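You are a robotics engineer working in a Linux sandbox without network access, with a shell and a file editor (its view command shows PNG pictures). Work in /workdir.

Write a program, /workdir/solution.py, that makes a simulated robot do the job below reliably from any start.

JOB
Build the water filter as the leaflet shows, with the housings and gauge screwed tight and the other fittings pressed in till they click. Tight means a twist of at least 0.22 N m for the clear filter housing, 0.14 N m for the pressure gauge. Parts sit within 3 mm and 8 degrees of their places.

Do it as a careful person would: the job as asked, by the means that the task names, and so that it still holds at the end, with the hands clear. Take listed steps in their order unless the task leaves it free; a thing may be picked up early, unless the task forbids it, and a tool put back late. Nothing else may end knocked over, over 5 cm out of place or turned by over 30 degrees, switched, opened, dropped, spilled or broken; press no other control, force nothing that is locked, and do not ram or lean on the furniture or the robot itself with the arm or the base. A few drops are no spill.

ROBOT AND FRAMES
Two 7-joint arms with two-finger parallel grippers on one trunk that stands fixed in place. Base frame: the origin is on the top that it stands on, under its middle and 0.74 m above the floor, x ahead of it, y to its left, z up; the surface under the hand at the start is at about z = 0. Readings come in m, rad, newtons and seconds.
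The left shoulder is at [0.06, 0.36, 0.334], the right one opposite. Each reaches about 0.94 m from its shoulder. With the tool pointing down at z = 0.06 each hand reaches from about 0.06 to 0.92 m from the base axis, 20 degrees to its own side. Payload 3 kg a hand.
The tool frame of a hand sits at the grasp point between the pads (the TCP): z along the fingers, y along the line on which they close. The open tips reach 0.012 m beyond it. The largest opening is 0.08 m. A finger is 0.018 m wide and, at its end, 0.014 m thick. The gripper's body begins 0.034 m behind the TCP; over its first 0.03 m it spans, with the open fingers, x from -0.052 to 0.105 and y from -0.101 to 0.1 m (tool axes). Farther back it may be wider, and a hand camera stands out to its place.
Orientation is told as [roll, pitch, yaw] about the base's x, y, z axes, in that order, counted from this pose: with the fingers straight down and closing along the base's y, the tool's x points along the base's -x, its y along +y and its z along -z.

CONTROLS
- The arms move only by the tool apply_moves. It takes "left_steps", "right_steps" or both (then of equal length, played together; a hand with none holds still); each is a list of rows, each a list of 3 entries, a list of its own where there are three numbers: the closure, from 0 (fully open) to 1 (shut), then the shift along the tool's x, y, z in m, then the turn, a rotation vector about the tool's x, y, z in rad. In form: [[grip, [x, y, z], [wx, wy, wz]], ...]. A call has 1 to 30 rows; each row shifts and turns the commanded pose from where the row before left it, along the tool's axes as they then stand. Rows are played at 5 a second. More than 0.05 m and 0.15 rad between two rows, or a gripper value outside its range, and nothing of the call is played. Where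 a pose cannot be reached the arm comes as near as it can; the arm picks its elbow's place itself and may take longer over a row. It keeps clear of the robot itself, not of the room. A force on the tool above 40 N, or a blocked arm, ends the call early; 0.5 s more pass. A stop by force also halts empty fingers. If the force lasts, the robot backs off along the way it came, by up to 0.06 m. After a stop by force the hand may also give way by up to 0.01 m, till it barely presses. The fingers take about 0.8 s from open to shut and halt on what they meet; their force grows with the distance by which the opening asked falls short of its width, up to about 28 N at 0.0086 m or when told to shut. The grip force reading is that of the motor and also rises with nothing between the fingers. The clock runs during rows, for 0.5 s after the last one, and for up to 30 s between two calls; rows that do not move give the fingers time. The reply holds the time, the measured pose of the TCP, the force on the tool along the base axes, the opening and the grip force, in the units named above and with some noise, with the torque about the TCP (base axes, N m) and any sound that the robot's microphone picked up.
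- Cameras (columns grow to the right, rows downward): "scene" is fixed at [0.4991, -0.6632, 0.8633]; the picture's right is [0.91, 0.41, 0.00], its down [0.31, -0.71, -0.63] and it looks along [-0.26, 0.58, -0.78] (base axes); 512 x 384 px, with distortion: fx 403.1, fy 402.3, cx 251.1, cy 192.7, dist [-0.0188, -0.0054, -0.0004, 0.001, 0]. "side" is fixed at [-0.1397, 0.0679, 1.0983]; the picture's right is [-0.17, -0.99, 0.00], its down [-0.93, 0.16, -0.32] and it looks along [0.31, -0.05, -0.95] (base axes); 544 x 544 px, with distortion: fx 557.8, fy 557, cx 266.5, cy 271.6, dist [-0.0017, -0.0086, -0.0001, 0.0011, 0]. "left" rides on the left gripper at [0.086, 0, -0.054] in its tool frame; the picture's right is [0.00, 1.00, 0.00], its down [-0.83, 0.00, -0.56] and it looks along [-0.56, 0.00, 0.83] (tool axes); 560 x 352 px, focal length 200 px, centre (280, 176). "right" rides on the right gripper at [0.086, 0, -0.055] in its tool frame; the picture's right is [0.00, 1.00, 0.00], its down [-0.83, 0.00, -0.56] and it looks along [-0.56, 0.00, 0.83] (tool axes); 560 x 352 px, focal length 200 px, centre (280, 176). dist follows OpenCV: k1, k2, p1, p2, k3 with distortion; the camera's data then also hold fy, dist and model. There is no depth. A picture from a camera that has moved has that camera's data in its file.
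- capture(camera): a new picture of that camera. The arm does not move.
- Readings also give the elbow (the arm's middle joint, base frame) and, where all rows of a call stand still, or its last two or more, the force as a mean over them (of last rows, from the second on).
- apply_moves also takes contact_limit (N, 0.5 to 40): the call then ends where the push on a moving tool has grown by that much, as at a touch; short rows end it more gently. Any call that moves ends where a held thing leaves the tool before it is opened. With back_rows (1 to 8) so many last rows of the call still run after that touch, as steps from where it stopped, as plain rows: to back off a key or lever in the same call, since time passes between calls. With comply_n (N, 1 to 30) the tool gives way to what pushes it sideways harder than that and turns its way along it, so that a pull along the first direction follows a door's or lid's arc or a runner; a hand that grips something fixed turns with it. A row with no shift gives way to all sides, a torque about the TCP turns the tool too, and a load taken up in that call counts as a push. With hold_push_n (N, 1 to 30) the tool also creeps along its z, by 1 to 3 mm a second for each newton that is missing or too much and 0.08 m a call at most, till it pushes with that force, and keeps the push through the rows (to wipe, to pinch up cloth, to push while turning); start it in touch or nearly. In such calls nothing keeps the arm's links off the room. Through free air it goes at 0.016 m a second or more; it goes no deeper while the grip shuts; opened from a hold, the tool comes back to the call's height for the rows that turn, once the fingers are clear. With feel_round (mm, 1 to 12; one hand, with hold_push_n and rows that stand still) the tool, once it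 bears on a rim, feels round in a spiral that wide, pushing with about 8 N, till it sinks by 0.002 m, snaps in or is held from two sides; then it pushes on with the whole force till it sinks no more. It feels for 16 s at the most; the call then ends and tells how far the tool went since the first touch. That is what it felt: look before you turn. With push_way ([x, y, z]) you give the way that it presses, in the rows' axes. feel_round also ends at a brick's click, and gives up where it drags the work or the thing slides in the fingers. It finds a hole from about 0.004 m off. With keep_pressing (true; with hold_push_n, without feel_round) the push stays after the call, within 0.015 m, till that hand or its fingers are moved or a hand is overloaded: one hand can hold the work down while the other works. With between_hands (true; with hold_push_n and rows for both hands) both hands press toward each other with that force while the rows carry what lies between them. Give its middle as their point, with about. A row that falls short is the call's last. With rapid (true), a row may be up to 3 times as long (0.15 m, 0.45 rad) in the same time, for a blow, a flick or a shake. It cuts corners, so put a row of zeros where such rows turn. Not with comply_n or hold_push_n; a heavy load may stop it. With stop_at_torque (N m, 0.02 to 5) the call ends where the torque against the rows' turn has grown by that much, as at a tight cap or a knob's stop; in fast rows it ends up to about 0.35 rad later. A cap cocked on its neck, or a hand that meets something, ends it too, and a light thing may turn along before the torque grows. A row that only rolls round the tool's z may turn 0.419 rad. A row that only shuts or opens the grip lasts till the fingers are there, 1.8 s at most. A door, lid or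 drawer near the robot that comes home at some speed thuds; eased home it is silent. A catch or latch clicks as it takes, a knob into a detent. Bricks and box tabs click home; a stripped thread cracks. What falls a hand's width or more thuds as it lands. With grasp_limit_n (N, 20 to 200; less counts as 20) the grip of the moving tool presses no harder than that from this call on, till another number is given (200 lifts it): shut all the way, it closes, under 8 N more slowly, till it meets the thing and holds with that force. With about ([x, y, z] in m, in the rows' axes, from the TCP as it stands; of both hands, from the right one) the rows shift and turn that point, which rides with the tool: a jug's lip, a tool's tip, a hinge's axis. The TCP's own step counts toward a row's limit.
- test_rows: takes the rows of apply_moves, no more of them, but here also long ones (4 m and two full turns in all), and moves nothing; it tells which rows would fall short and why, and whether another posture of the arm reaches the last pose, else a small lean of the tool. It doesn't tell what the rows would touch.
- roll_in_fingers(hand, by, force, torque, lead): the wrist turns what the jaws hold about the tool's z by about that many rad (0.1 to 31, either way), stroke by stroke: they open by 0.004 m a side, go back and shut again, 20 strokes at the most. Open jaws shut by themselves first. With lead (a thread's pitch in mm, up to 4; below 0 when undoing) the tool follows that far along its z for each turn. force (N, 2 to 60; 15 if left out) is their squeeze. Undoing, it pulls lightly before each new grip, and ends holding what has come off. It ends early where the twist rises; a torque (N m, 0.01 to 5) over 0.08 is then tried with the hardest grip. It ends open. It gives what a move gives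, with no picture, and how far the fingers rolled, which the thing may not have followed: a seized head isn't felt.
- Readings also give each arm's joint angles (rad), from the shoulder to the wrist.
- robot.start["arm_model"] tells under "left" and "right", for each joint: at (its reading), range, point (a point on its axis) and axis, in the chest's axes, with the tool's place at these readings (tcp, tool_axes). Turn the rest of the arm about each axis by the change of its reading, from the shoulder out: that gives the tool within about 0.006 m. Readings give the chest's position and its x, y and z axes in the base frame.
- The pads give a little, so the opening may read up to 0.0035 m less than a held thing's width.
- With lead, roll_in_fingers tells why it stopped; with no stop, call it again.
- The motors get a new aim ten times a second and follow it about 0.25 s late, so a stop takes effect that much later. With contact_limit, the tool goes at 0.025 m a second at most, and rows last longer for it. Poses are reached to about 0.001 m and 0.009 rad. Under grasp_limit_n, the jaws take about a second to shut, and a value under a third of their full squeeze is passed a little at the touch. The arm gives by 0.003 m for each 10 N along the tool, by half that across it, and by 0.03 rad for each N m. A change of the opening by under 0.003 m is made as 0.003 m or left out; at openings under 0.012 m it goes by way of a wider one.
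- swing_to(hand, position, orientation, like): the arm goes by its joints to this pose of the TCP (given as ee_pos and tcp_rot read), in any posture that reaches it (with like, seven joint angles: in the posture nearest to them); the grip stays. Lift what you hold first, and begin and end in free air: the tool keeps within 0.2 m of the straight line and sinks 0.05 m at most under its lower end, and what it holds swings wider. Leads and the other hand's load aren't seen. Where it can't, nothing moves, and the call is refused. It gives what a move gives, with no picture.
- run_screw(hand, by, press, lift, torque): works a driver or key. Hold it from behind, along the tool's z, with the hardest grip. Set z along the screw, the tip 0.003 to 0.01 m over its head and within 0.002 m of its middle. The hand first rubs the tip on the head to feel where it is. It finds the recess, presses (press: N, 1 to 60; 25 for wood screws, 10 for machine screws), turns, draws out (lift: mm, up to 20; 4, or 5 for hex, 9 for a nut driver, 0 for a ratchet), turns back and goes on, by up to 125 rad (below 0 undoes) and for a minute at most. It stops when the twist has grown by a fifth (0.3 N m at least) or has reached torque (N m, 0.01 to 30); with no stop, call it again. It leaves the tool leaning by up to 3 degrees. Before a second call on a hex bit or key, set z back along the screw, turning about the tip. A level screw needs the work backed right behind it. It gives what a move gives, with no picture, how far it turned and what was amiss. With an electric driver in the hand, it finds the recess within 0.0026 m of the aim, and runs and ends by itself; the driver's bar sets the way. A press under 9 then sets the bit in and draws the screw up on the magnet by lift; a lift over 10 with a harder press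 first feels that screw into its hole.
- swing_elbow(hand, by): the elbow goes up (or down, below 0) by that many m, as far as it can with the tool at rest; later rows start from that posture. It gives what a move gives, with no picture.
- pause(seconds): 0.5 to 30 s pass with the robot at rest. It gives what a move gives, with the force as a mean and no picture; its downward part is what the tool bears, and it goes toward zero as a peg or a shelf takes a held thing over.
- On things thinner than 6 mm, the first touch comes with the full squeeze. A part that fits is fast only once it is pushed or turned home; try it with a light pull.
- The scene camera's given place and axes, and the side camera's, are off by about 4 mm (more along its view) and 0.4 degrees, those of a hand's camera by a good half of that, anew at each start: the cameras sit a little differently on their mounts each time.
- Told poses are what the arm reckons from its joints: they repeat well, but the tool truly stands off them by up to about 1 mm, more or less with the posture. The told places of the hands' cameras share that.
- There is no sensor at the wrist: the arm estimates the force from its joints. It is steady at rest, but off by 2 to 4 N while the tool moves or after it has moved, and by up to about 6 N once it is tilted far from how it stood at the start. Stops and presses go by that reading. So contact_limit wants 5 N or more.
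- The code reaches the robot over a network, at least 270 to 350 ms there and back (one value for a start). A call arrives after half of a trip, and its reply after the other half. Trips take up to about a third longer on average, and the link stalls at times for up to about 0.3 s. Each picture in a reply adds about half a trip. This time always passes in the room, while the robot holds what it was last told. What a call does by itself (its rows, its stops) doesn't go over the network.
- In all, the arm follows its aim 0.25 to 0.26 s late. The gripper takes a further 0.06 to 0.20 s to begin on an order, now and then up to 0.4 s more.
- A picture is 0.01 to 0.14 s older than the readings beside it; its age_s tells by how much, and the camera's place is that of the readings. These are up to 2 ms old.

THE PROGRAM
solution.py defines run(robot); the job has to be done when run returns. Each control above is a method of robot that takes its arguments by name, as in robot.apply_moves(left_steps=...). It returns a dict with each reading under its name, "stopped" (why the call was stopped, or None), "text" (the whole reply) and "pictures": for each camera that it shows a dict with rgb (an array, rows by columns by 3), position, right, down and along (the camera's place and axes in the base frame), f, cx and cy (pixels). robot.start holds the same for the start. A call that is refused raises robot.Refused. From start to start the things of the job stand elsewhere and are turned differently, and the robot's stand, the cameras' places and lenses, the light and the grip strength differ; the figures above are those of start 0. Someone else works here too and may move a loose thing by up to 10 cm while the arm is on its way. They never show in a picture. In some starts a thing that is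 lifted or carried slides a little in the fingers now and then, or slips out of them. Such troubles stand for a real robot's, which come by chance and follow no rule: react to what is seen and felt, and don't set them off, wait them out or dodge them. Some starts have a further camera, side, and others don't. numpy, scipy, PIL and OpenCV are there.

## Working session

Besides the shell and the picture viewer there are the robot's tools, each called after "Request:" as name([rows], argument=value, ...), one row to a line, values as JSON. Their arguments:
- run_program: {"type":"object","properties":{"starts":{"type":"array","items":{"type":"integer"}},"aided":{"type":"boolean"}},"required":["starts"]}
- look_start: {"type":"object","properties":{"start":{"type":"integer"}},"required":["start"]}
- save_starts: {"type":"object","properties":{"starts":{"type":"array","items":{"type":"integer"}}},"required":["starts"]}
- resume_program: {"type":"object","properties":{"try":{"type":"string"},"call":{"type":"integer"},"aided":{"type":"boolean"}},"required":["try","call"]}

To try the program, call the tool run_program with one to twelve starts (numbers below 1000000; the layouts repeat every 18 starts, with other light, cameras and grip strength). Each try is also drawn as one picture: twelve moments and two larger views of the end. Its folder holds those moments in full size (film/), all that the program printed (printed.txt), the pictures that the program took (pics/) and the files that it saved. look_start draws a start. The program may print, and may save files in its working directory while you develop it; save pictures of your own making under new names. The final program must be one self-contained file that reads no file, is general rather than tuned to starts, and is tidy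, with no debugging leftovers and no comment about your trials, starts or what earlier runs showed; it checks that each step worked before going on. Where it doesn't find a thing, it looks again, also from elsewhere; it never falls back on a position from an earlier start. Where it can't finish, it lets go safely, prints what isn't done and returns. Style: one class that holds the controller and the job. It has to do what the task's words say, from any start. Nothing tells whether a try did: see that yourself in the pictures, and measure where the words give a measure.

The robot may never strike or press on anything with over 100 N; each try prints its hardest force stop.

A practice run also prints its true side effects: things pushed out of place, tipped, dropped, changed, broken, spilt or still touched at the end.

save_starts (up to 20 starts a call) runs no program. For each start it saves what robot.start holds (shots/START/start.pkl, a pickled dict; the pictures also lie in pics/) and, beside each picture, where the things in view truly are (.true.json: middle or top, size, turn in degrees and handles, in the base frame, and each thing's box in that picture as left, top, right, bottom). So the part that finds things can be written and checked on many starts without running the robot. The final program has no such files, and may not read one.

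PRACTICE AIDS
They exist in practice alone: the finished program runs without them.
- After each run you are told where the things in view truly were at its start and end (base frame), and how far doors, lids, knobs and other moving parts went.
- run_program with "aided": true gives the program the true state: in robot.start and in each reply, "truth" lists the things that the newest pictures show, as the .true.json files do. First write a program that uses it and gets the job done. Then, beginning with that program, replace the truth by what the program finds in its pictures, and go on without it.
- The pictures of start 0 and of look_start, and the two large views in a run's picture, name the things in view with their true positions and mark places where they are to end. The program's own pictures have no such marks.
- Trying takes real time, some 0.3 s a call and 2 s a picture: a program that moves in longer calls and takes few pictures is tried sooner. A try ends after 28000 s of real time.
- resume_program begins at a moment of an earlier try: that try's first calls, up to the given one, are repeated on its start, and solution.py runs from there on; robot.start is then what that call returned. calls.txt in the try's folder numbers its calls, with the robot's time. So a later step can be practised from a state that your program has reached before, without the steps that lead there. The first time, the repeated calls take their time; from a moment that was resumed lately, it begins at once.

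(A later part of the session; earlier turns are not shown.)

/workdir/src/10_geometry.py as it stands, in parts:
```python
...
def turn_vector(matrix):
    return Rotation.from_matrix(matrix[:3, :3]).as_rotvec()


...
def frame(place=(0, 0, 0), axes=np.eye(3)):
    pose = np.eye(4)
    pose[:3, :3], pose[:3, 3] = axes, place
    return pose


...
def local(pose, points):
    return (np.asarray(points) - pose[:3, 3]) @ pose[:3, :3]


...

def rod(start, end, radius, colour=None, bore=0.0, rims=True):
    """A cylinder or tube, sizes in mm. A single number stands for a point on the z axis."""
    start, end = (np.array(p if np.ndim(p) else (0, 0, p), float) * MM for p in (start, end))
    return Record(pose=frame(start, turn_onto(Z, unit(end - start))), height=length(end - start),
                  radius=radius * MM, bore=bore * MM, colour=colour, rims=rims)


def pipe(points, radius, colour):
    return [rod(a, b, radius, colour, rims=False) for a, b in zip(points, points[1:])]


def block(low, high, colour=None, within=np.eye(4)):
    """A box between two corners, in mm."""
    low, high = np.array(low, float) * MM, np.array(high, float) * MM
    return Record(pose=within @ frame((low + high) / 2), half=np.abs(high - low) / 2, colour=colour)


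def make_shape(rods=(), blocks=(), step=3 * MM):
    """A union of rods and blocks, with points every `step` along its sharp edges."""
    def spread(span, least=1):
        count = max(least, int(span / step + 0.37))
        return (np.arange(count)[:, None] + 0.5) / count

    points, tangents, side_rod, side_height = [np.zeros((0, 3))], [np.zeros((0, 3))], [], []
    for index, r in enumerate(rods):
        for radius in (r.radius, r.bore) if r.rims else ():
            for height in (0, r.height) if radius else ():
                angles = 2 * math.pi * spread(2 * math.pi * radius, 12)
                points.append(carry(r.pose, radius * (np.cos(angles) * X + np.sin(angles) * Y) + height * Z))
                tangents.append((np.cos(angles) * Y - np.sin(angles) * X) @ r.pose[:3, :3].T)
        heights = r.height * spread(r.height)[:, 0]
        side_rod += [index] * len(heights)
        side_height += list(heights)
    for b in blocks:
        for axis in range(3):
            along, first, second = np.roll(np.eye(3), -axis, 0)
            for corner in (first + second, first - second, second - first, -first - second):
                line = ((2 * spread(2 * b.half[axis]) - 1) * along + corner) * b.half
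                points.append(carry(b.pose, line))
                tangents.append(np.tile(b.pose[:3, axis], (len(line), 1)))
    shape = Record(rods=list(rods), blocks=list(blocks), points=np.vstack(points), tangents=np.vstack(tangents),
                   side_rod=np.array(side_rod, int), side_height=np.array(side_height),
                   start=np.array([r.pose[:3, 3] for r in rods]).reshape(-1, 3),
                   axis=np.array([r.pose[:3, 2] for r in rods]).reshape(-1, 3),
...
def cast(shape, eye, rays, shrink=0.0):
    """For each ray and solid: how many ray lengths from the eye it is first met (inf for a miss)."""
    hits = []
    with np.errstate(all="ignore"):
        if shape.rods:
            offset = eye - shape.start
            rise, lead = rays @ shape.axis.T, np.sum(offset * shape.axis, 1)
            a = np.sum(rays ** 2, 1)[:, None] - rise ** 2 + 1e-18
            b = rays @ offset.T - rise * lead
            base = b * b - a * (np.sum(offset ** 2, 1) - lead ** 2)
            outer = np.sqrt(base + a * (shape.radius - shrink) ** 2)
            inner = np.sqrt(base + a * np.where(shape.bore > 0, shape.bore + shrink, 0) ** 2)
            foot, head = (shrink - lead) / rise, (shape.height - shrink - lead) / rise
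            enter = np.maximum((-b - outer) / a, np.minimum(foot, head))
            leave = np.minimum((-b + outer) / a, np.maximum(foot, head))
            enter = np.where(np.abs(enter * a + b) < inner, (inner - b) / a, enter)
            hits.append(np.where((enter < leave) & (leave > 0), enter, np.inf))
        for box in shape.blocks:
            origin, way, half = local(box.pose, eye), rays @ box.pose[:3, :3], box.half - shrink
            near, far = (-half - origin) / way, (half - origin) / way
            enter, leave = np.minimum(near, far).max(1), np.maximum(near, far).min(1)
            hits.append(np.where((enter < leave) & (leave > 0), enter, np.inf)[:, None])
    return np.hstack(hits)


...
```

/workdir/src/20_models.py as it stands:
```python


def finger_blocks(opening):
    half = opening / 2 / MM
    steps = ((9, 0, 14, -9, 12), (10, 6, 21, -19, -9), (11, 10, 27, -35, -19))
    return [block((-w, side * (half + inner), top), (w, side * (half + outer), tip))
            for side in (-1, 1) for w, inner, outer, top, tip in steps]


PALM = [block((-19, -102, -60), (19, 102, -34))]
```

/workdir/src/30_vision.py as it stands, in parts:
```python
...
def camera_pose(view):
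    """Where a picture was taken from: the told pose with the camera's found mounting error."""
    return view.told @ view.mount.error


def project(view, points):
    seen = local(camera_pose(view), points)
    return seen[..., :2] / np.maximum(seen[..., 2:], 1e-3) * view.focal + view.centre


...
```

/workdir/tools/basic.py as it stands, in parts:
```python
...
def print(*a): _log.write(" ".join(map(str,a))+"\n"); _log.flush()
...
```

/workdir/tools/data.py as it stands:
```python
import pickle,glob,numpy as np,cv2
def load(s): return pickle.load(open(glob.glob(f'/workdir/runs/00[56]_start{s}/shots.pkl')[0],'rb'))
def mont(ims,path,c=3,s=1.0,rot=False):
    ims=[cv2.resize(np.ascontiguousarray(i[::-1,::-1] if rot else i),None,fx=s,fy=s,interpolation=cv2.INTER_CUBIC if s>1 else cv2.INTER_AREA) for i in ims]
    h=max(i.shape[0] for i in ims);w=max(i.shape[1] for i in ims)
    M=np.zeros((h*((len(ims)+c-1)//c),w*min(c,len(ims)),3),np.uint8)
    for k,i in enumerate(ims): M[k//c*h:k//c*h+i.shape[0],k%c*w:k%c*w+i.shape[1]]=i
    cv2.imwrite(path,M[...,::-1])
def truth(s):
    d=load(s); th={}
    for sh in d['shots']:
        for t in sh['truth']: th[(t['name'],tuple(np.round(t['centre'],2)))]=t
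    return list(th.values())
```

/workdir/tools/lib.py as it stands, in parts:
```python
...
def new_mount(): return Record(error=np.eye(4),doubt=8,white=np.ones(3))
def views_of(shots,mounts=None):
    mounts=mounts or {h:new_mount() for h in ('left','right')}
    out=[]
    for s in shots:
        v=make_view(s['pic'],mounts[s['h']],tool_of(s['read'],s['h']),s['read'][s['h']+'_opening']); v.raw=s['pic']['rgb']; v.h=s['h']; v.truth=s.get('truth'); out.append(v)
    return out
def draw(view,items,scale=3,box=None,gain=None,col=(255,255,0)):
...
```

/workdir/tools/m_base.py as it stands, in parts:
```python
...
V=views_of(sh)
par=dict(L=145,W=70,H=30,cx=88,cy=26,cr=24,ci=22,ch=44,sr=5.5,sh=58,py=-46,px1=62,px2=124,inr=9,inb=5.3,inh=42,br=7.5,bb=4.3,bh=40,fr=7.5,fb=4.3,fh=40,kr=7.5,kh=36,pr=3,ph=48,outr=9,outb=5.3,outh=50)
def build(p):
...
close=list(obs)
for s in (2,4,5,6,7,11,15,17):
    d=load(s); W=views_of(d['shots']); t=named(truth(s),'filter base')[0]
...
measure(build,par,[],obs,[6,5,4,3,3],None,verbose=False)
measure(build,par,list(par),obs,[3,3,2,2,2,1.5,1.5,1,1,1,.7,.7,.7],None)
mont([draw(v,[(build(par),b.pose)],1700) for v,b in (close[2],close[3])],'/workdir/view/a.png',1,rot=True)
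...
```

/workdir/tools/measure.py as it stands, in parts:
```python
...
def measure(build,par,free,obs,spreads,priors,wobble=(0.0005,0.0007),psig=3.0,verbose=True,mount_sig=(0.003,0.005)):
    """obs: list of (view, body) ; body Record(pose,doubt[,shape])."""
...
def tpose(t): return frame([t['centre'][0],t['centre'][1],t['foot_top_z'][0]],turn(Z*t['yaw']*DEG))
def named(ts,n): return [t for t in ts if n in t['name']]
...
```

View /workdir/view/a.png

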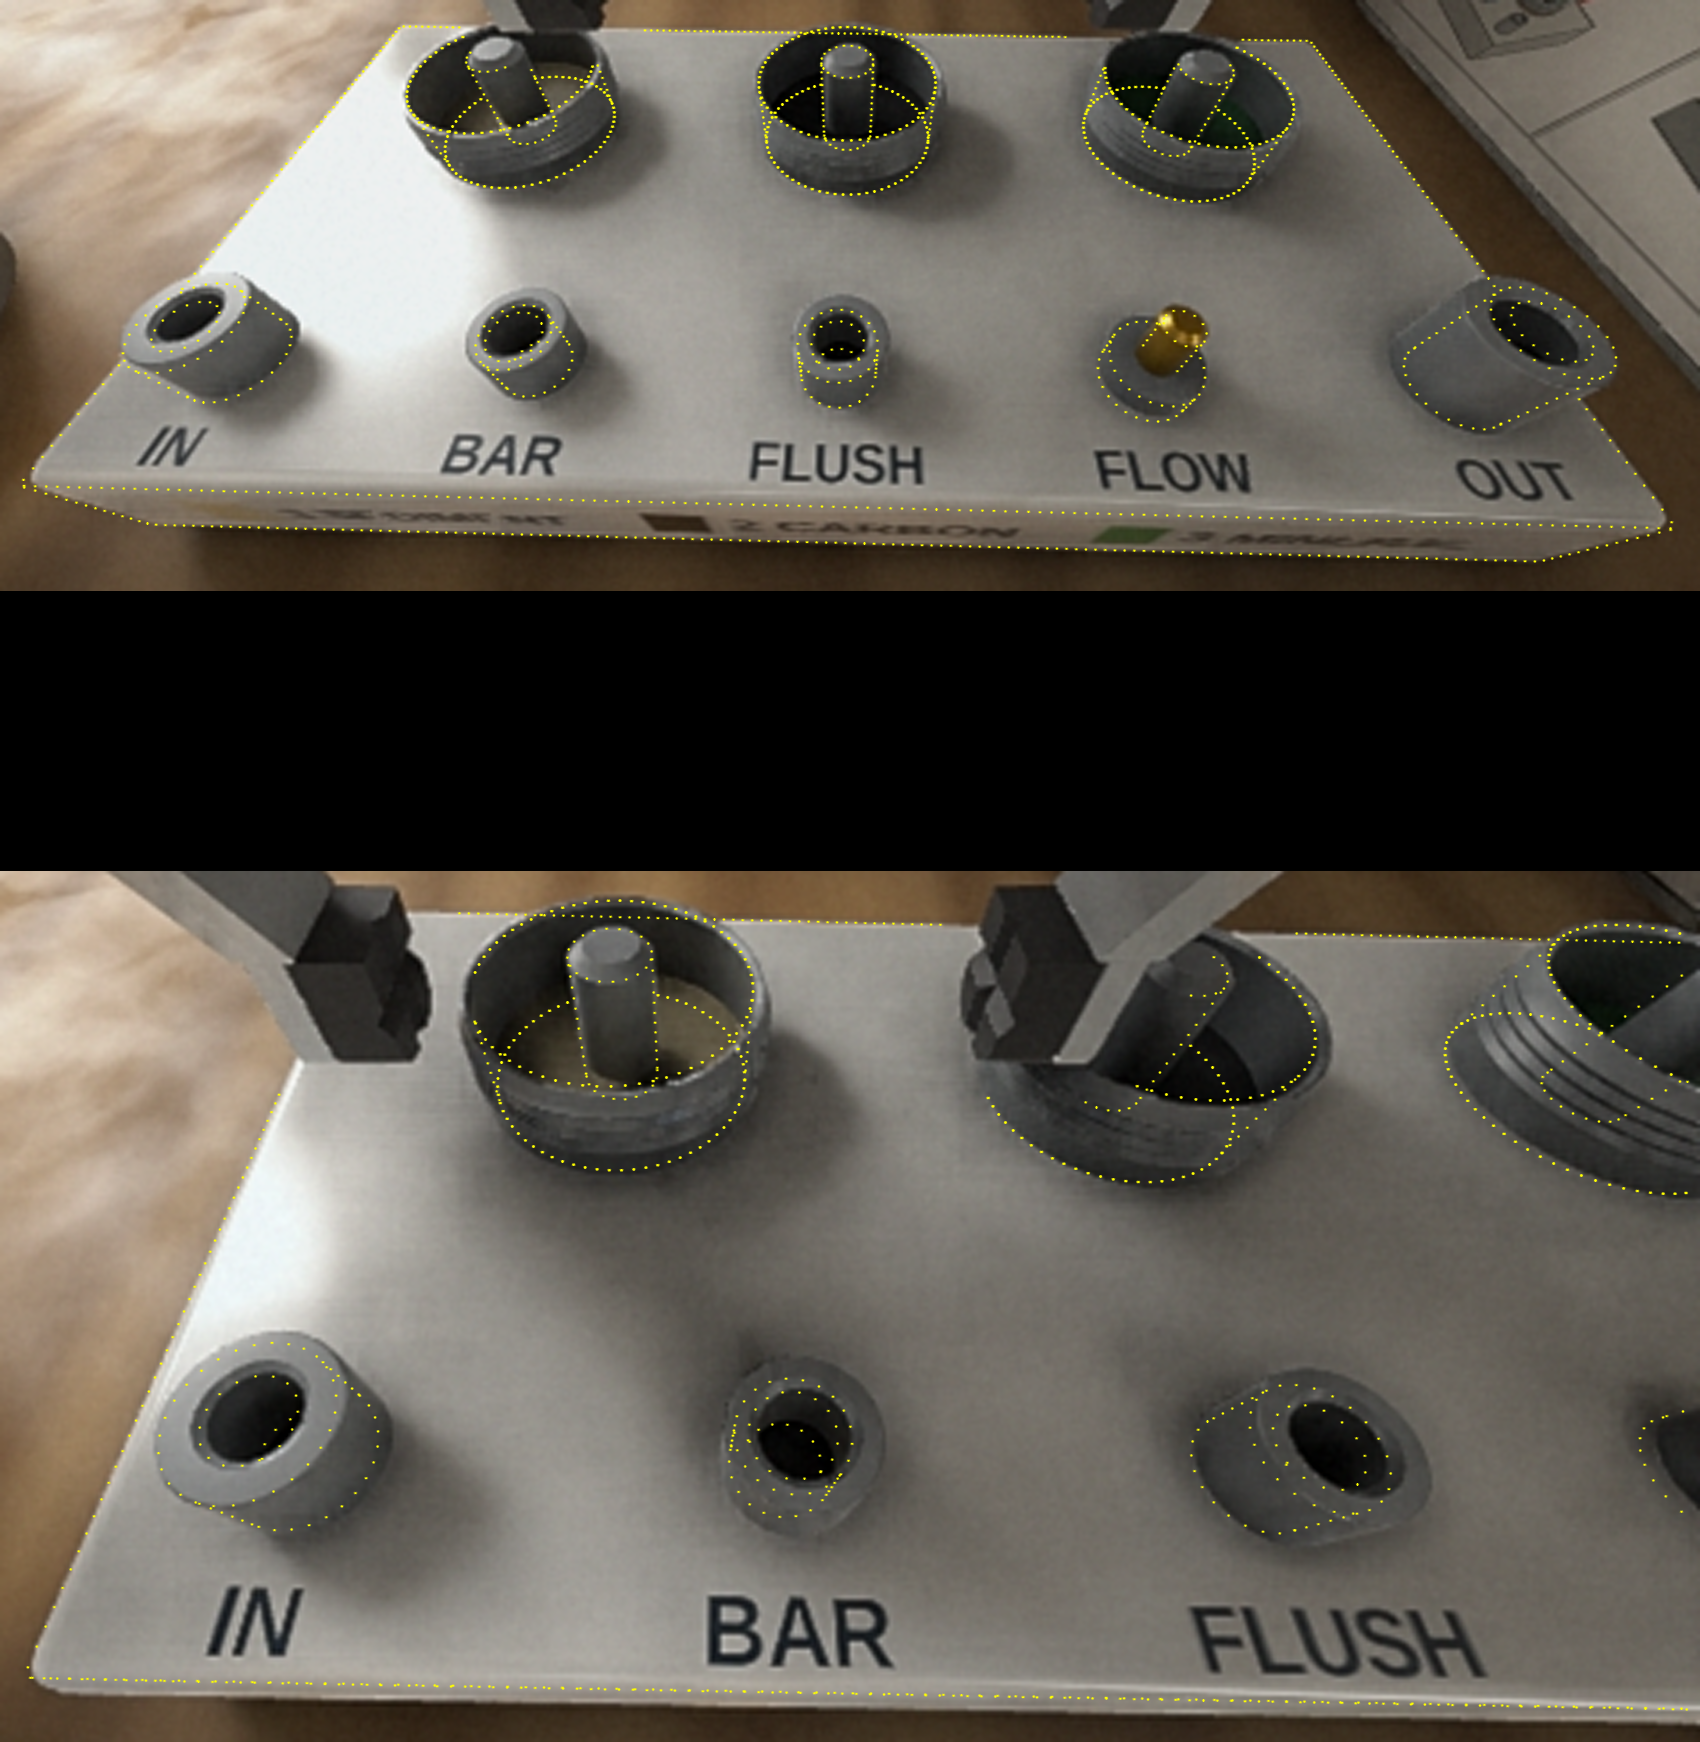

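```bash
cd /workdir; python3 - <<'E'
s=open('src/10_geometry.py').read()
s=s.replace('''def rod(start, end, radius, colour=None, bore=0.0, rims=True):
    """A cylinder or tube, sizes in mm. A single number stands for a point on the z axis."""''','''def rod(start, end, radius, colour=None, bore=0.0, rims="SEse"):
    """A cylinder or tube, sizes in mm. A single number stands for a point on the z axis.

    `rims` names the rims that show as edges: the outer Start and End, the inner start and end.
    """''')
s=s.replace('rims=False) for a, b','rims="") for a, b')
s=s.replace('''        for radius in (r.radius, r.bore) if r.rims else ():
            for height in (0, r.height) if radius else ():
''','''        for rim in r.rims:
            radius, height = r.radius if rim in "SE" else r.bore, r.height if rim in "Ee" else 0
            if radius:
''')
s=s.replace('colour=None, within=np.eye(4)):','colour=None, within=np.eye(4), edges=True):').replace("/ 2, colour=colour)","/ 2, colour=colour, edges=edges)")
s=s.replace("        for axis in range(3):\n            along","        for axis in range(3 * b.edges):\n            along")
open('src/10_geometry.py','w').write(s)
s=open('tools/m_base.py').read()
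a=s.index('par=dict');b=s.index('obs=[]')
s=s[:a]+'''par=dict(L=145,W=70,H=30,e=2,cx=86,cy=24,cr=22.5,ct=24,t0=38,t1=45,ci=21.3,ch=48,cf=33,sr=6,sh=57.5,py=-44,px1=61,px2=122,inr=10.5,inb=5.8,inh=44,br=9,bb=5,bh=42,fr=9,fb=5,fh=42,kr=9,kh=36,pr=3.8,ph=50,outr=10.5,outb=6,outh=52)
def build(p):
    R=Record(**p); r=[]
    for x in (-R.cx,0,R.cx): r+=[rod((x,R.cy,R.H),(x,R.cy,R.t0),R.cr,bore=R.ci,rims='S'),rod((x,R.cy,R.t0),(x,R.cy,R.t1),R.ct,bore=R.ci,rims=''),rod((x,R.cy,R.cf),(x,R.cy,R.ch),R.ci+0.6,bore=R.ci,rims='se'),rod((x,R.cy,R.cf),(x,R.cy,R.sh),R.sr)]
    for x,a,b,h in ((-R.px2,R.inr,R.inb,R.inh),(-R.px1,R.br,R.bb,R.bh),(0,R.fr,R.fb,R.fh),(R.px1,R.kr,0,R.kh),(R.px1,R.pr,0,R.ph),(R.px2,R.outr,R.outb,R.outh)):
        r.append(rod((x,R.py,R.H),(x,R.py,h),a,bore=b,rims='SEe'))
    l,w,h=R.L-R.e,R.W-R.e,R.H-R.e
    for z in (h,R.e): r+=pipe([(-l,-w,z),(l,-w,z),(l,w,z),(-l,w,z),(-l,-w,z)],R.e,None)
    return make_shape(r,[block((-R.L,-R.W,R.e),(R.L,R.W,h),edges=False),block((-l,-w,0),(l,w,R.H),edges=False)],0.002)
'''+s[b:]
s=s.replace("list(par),obs","[k for k in par if k not in ('L','W','t0','t1')],obs").replace("(2,4,5,6,7,11,15,17)","(2,4,5,6,7,11,15)").replace("1700","1400")
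open('tools/m_base.py','w').write(s)
E
cd tools; export OMP_NUM_THREADS=1; time python3 m_base.py
```

```text
median res 0.221 H=31.42(0.19) e=3.82(0.13) cx=85.97(0.04) cy=24.03(0.03) cr=23.77(0.05) ct=24.55(0.11) ci=21.80(0.02) ch=48.10(0.16) cf=34.47(0.17) sr=6.38(0.03) sh=53.34(0.17) py=-43.95(0.03) px1=60.07(0.05) px2=119.90(0.06) inr=9.89(0.04) inb=4.99(0.07) inh=45.07(0.19) br=9.00(0.05) bb=5.20(0.05) bh=42.76(0.20) fr=9.02(0.04) fb=4.92(0.07) fh=42.92(0.19) kr=8.93(0.05) kh=37.32(0.23) pr=3.85(0.08) ph=49.78(0.32) outr=10.84(0.05) outb=6.18(0.07) outh=50.75(0.19)
[0.11 0.1  0.11 0.07 0.09 0.1 ]
[1.  1.2 1.3] [-0.05 -0.32  0.17]
[ 0.5 -0.7 -1.8] [ 0.04 -0.1  -0.29]
[-1.3 -1.1  5.8] [ 0.26 -0.1   0.21]
[-0.8 -1.8  4.7] [0.02 0.1  0.09]
[0.3 0.4 1. ] [-0.19 -0.32 -0.01]
[1.2 0.6 3. ] [-0.16 -0.1  -0.04]
[3.2 1.2 3.8] [-0.06 -0.2  -0.14]
[-1.1 -0.2  3.3] [ 0.23 -0.    0.18]
[-1.7 -1.   1.9] [-0.15  0.23  0.17]
real	0m49.046s
user	0m48.543s
sys	0m0.492s
```

View /workdir/view/a.png

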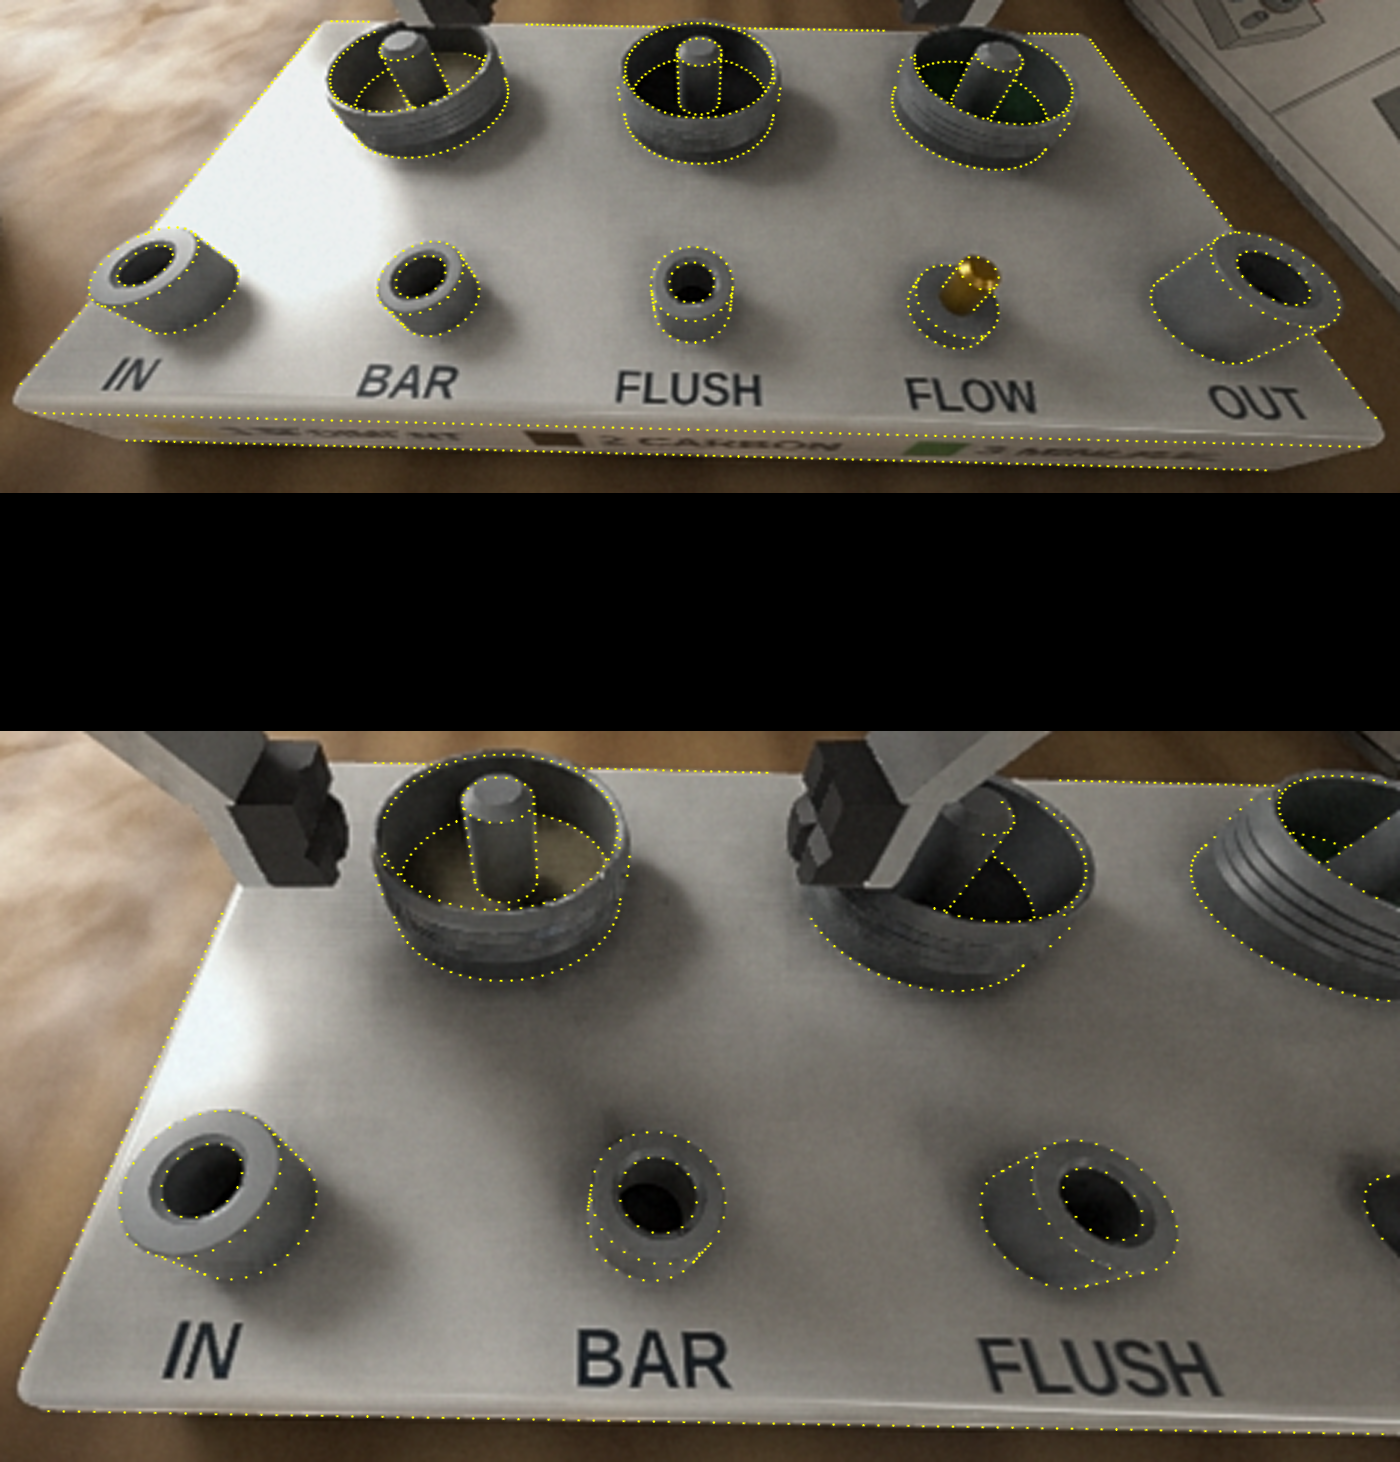

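```bash
cd /workdir; cat >> src/20_models.py <<'E'

DECK = 34
COLLARS = [(-86, 24), (0, 24), (86, 24)]
PORTS = {"elbow": (-120, -44), "gauge": (-60, -44), "stopper": (0, -44), "knob": (60, -44), "spout": (120, -44)}


def base_shape():
    rods = []
    for x, y in COLLARS:
        rods += [rod((x, y, DECK), (x, y, 48.5), 23.9, bore=21.8, rims="S"),
                 rod((x, y, 37), (x, y, 50.7), 22.4, bore=21.8, rims="se"), rod((x, y, 37), (x, y, 56), 6.4)]
    for port, radius, bore, top in (("elbow", 10, 5.1, 47.7), ("gauge", 9, 5.2, 45.5), ("stopper", 9, 4.9, 45.5),
                                    ("knob", 9, 0, 40), ("knob", 3.9, 0, 52.5), ("spout", 11, 6.2, 53.5)):
        rods.append(rod(PORTS[port] + (DECK,), PORTS[port] + (top,), radius, bore=bore, rims="SEe"))
    for z in (3.5, DECK - 3.5):
        rods += pipe([(141.5 * a, 66.5 * b, z) for a, b in ((1, 1), (-1, 1), (-1, -1), (1, -1), (1, 1))], 3.5, None)
    return make_shape(rods, [block((-145, -70, 3.5), (145, 70, DECK - 3.5), edges=False),
                             block((-141.5, -66.5, 0), (141.5, 66.5, DECK), edges=False)], 4 * MM)


BASE = base_shape()
E
cat > tools/m_cal.py <<'E'
from measure import *
out={}
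for s in range(18):
    d=load(s); W=views_of(d['shots']); b=Record(pose=tpose(named(truth(s),'filter base')[0]),doubt=np.array([.0004,.0004,1e-5,1e-5,1e-5,.01]))
    measure(lambda p:BASE,{},[],[(v,b) for v in W],[6,5,4,3,3,2,2,1.5,1,1,.7],None,verbose=False)
    out[s]=dict(base=b.pose,left=W[0].mount.error,right=W[6].mount.error)
pickle.dump(out,open('/workdir/view/cal.pkl','wb'))
A=np.array([np.r_[o[h][:3,3]*1000,turn_vector(o[h])/DEG] for o in out.values() for h in ('left','right')])
print(A.mean(0).round(2),A.std(0).round(2),np.abs(A).max(0).round(2))
E
cat >> tools/lib.py <<'E'
def cal_views(s):
    c=pickle.load(open('/workdir/view/cal.pkl','rb'))[s]
    m={h:new_mount() for h in ('left','right')}
    for h in m: m[h].error=c[h]; m[h].doubt=3
    return views_of(load(s)['shots'],m),c['base']
E
cd tools; export OMP_NUM_THREADS=1; time python3 m_cal.py; cat > m_pad.py <<'E'
from measure import *
par=dict(x=8.7,zt=10,zb=-7.5,y1=8.2,y2=13,y3=24,z3=-26,x3=10.4,xf=-8.7,yi=15,zi=-24,xi=9,z2=-6)
def build(p):
    R=Record(**p); r=[]
    for s in (-1,1):
        for a,b in (((R.x,1.5,R.zt),(R.x,R.y2-1.5,R.zt)),((R.x,R.y1,R.zb+1.5),(R.x,R.y1,R.zt-2)),((R.x,R.y2,R.z2+1),(R.x,R.y2,R.zt-2)),((R.x,R.y2,R.z2),(R.x3,R.y3,R.z3)),((R.xf,1.5,R.zb),(R.xf,R.y1-1.5,R.zb)),((-6,R.yi-8,R.zb),(6,R.yi-8,R.zb))):
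            r+=pipe([(a[0],s*(40+a[1]),a[2]),(b[0],s*(40+b[1]),b[2])],0.16,None)
    return make_shape(r,[],0.0015)
obs=[]
for s in range(18):
    W,_=cal_views(s)
    for k in (0,3,6,9):
        W[k].free[:]=1; obs.append((W[k],Record(pose=W[k].tool.copy(),doubt=np.full(6,1e-6),held=1)))
before=[v.mount.error.copy() for v,b in obs]
measure(build,par,['zt','y1','y2','y3','zb','yi','z2'],obs,[3,3,2,2,1.5,1,1,1,.7],None,mount_sig=(0.0005,1e-5))
D=np.array([(v.mount.error-b)[:3,3]*1000 for (v,_),b in zip(obs,before)]); print(D.mean(0),D.std(0))
mont([draw(v,[(build(par),b.pose)],800) for v,b in obs[8:20]],'/workdir/view/a.png',2,rot=True)
E
python3 m_pad.py
```

```text
[ 0.2   0.07  0.88  0.   -0.01 -0.03] [1.48 1.26 2.77 0.15 0.13 0.17] [3.18 2.79 5.74 0.36 0.26 0.4 ]
median res 0.68 zt=9.73(0.12) y1=9.20(0.06) y2=14.23(0.07) y3=26.48(0.13) zb=-6.17(0.12) yi=15.48(0.08) z2=-3.57(0.14)
[-0.10467609  0.00180135 -0.0028034 ] [0.43598401 0.38048573 0.25528745]
real	0m8.988s
user	0m8.843s
sys	0m0.124s
```

View /workdir/view/a.png

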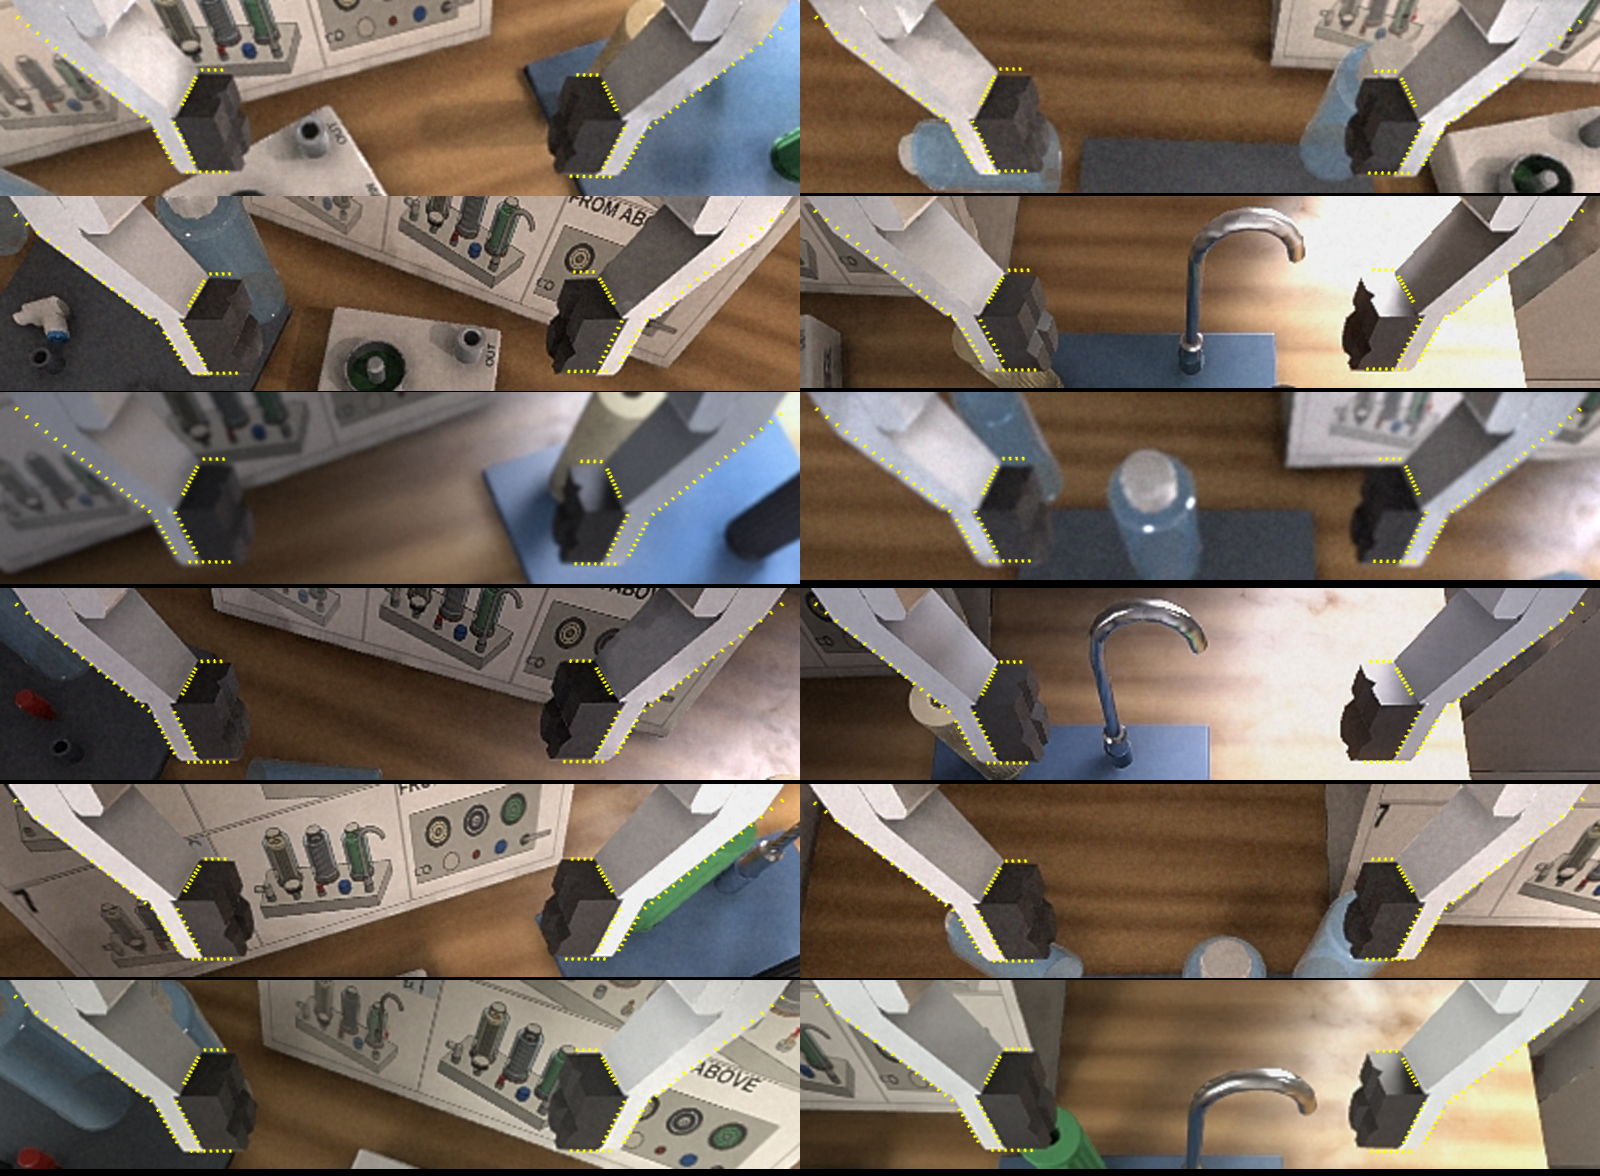

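```bash
cd /workdir/tools; export OMP_NUM_THREADS=1; sed -i "s/mount_sig=(0.0005,1e-5)/mount_sig=(0.003,1e-5)/; s/'yi','z2'\]/'yi','z2','xf']/; s/print(D.mean(0),D.std(0))/print(D.mean(0),D.std(0)); print(D[::2].reshape(18,6).round(1))/" m_pad.py; python3 m_pad.py
```

```text
median res 0.623 zt=9.75(0.59) y1=9.29(0.30) y2=14.32(0.33) y3=26.68(0.59) zb=-6.14(0.77) yi=15.58(0.64) z2=-3.51(0.56) xf=-8.87(1.16)
[-0.14234937 -0.04842977 -0.14365394] [0.53085879 0.50689711 0.43804099]
[[-0.1  0.   0.2 -0.2  0.9 -0.9]
 [-0.7  0.2 -0.6  0.   0.1 -0.3]
 [-0.6  0.1 -0.6 -0.2  0.7 -0.5]
 [-0.7  0.4 -0.6 -0.1 -0.8  0.9]
 [-0.6 -0.9  0.2  1.  -0.3 -0.1]
 [ 0.1  0.2 -0.1  0.2 -0.7 -0.6]
 [ 0.5  0.1 -0.1  0.9  0.4  0.3]
 [-0.3 -0.4  0.5  0.4 -0.8  0.3]
 [-0.5  0.3  0.4 -1.4 -0.  -0.2]
 [-0.2 -0.3 -0.7  0.3  1.2  0. ]
 [-0.1  0.5  0.2  0.1 -0.1 -0.2]
 [-0.7 -0.  -0.3 -0.4 -0.7 -0.3]
 [-0.5 -0.6  0.3 -0.2 -0.3 -0.3]
 [ 0.3  0.  -0.8 -0.2  0.5  0.4]
 [-1.  -0.1  0.5 -0.4 -0.9 -0.7]
 [-1.   0.2 -0.1 -0.1  0.6  0. ]
 [-0.3 -0.6 -0.   0.3 -0.2 -1. ]
 [ 0.1 -0.3 -0.2  1.  -0.1 -0. ]]
```

```bash
cd /workdir; sed -i 's/outer = np.sqrt(base + a \* (shape.radius - shrink) \*\* 2)/outer = np.sqrt(base + a * (shape.radius - shrink) * np.abs(shape.radius - shrink))/' src/10_geometry.py; cd tools; export OMP_NUM_THREADS=1; sed -i 's/,0.16,None/,0,None/' m_pad.py; python3 m_pad.py | head -2; cat > t.py <<'E'
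from measure import *
ims=[]
def crop(v,c,r,out=330):
    p=project(v,np.array([c]))[0]; d=local(camera_pose(v),c)[2]; k=r/d*200
    return draw(v,[(make_shape([rod(0,1,0)]),frame((0,0,5)))],out,[max(0,int(p[0]-k)),max(0,int(p[1]-k)),int(p[0]+k),int(p[1]+k)]) if 0 else cv2.resize(np.clip(v.raw[max(0,int(p[1]-k)):int(p[1]+k),max(0,int(p[0]-k)):int(p[0]+k)]*1.2,0,255).astype(np.uint8),(out,out),interpolation=cv2.INTER_CUBIC)
sh=pickle.load(open('/workdir/runs/004_start4/shots.pkl','rb')); V=views_of(sh)
ims+=[crop(V[6],[0.333,0.45,0.016],.035),crop(V[6],[0.327,0.327,0.021],.03),crop(V[5],[0.327,0.327,0.021],.025),crop(V[7],[0.451,0.516,0.028],.07),crop(V[-1],[0.183,-0.17,0.016],.028),crop(V[0],[0.21,-0.271,0.025],.05),crop(V[5],[0.23,0.409,0.017],.045)]
for s,n,k,r in ((0,'gauge',8,.035),(0,'gauge',11,.035),(0,'knob',7,.03),(0,'knob',9,.03),(4,'spout',8,.13),(7,'spout',9,.11),(7,'gauge',7,.04),(12,'stopper',2,.03)):
    W,_=cal_views(s); ims.append(crop(W[k],named(truth(s),n)[0]['centre'],r))
mont(ims,'/workdir/view/a.png',5,rot=True)
E
python3 t.py 2>&1 | tail -3 || true; sed -i "s/(7,'gauge',7,.04)/(7,'gauge',6,.04)/; s/(0,'knob',7,.03)/(0,'knob',6,.03)/" t.py; python3 t.py
```

```text
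median res 0.454 zt=9.83(0.59) y1=9.28(0.30) y2=14.32(0.33) y3=27.05(0.60) zb=-6.60(0.74) yi=15.03(0.60) z2=-3.46(0.55) xf=-8.01(1.08)
[-0.13647214 -0.11936788 -0.07414896] [0.56501612 0.51469449 0.45423622]
```

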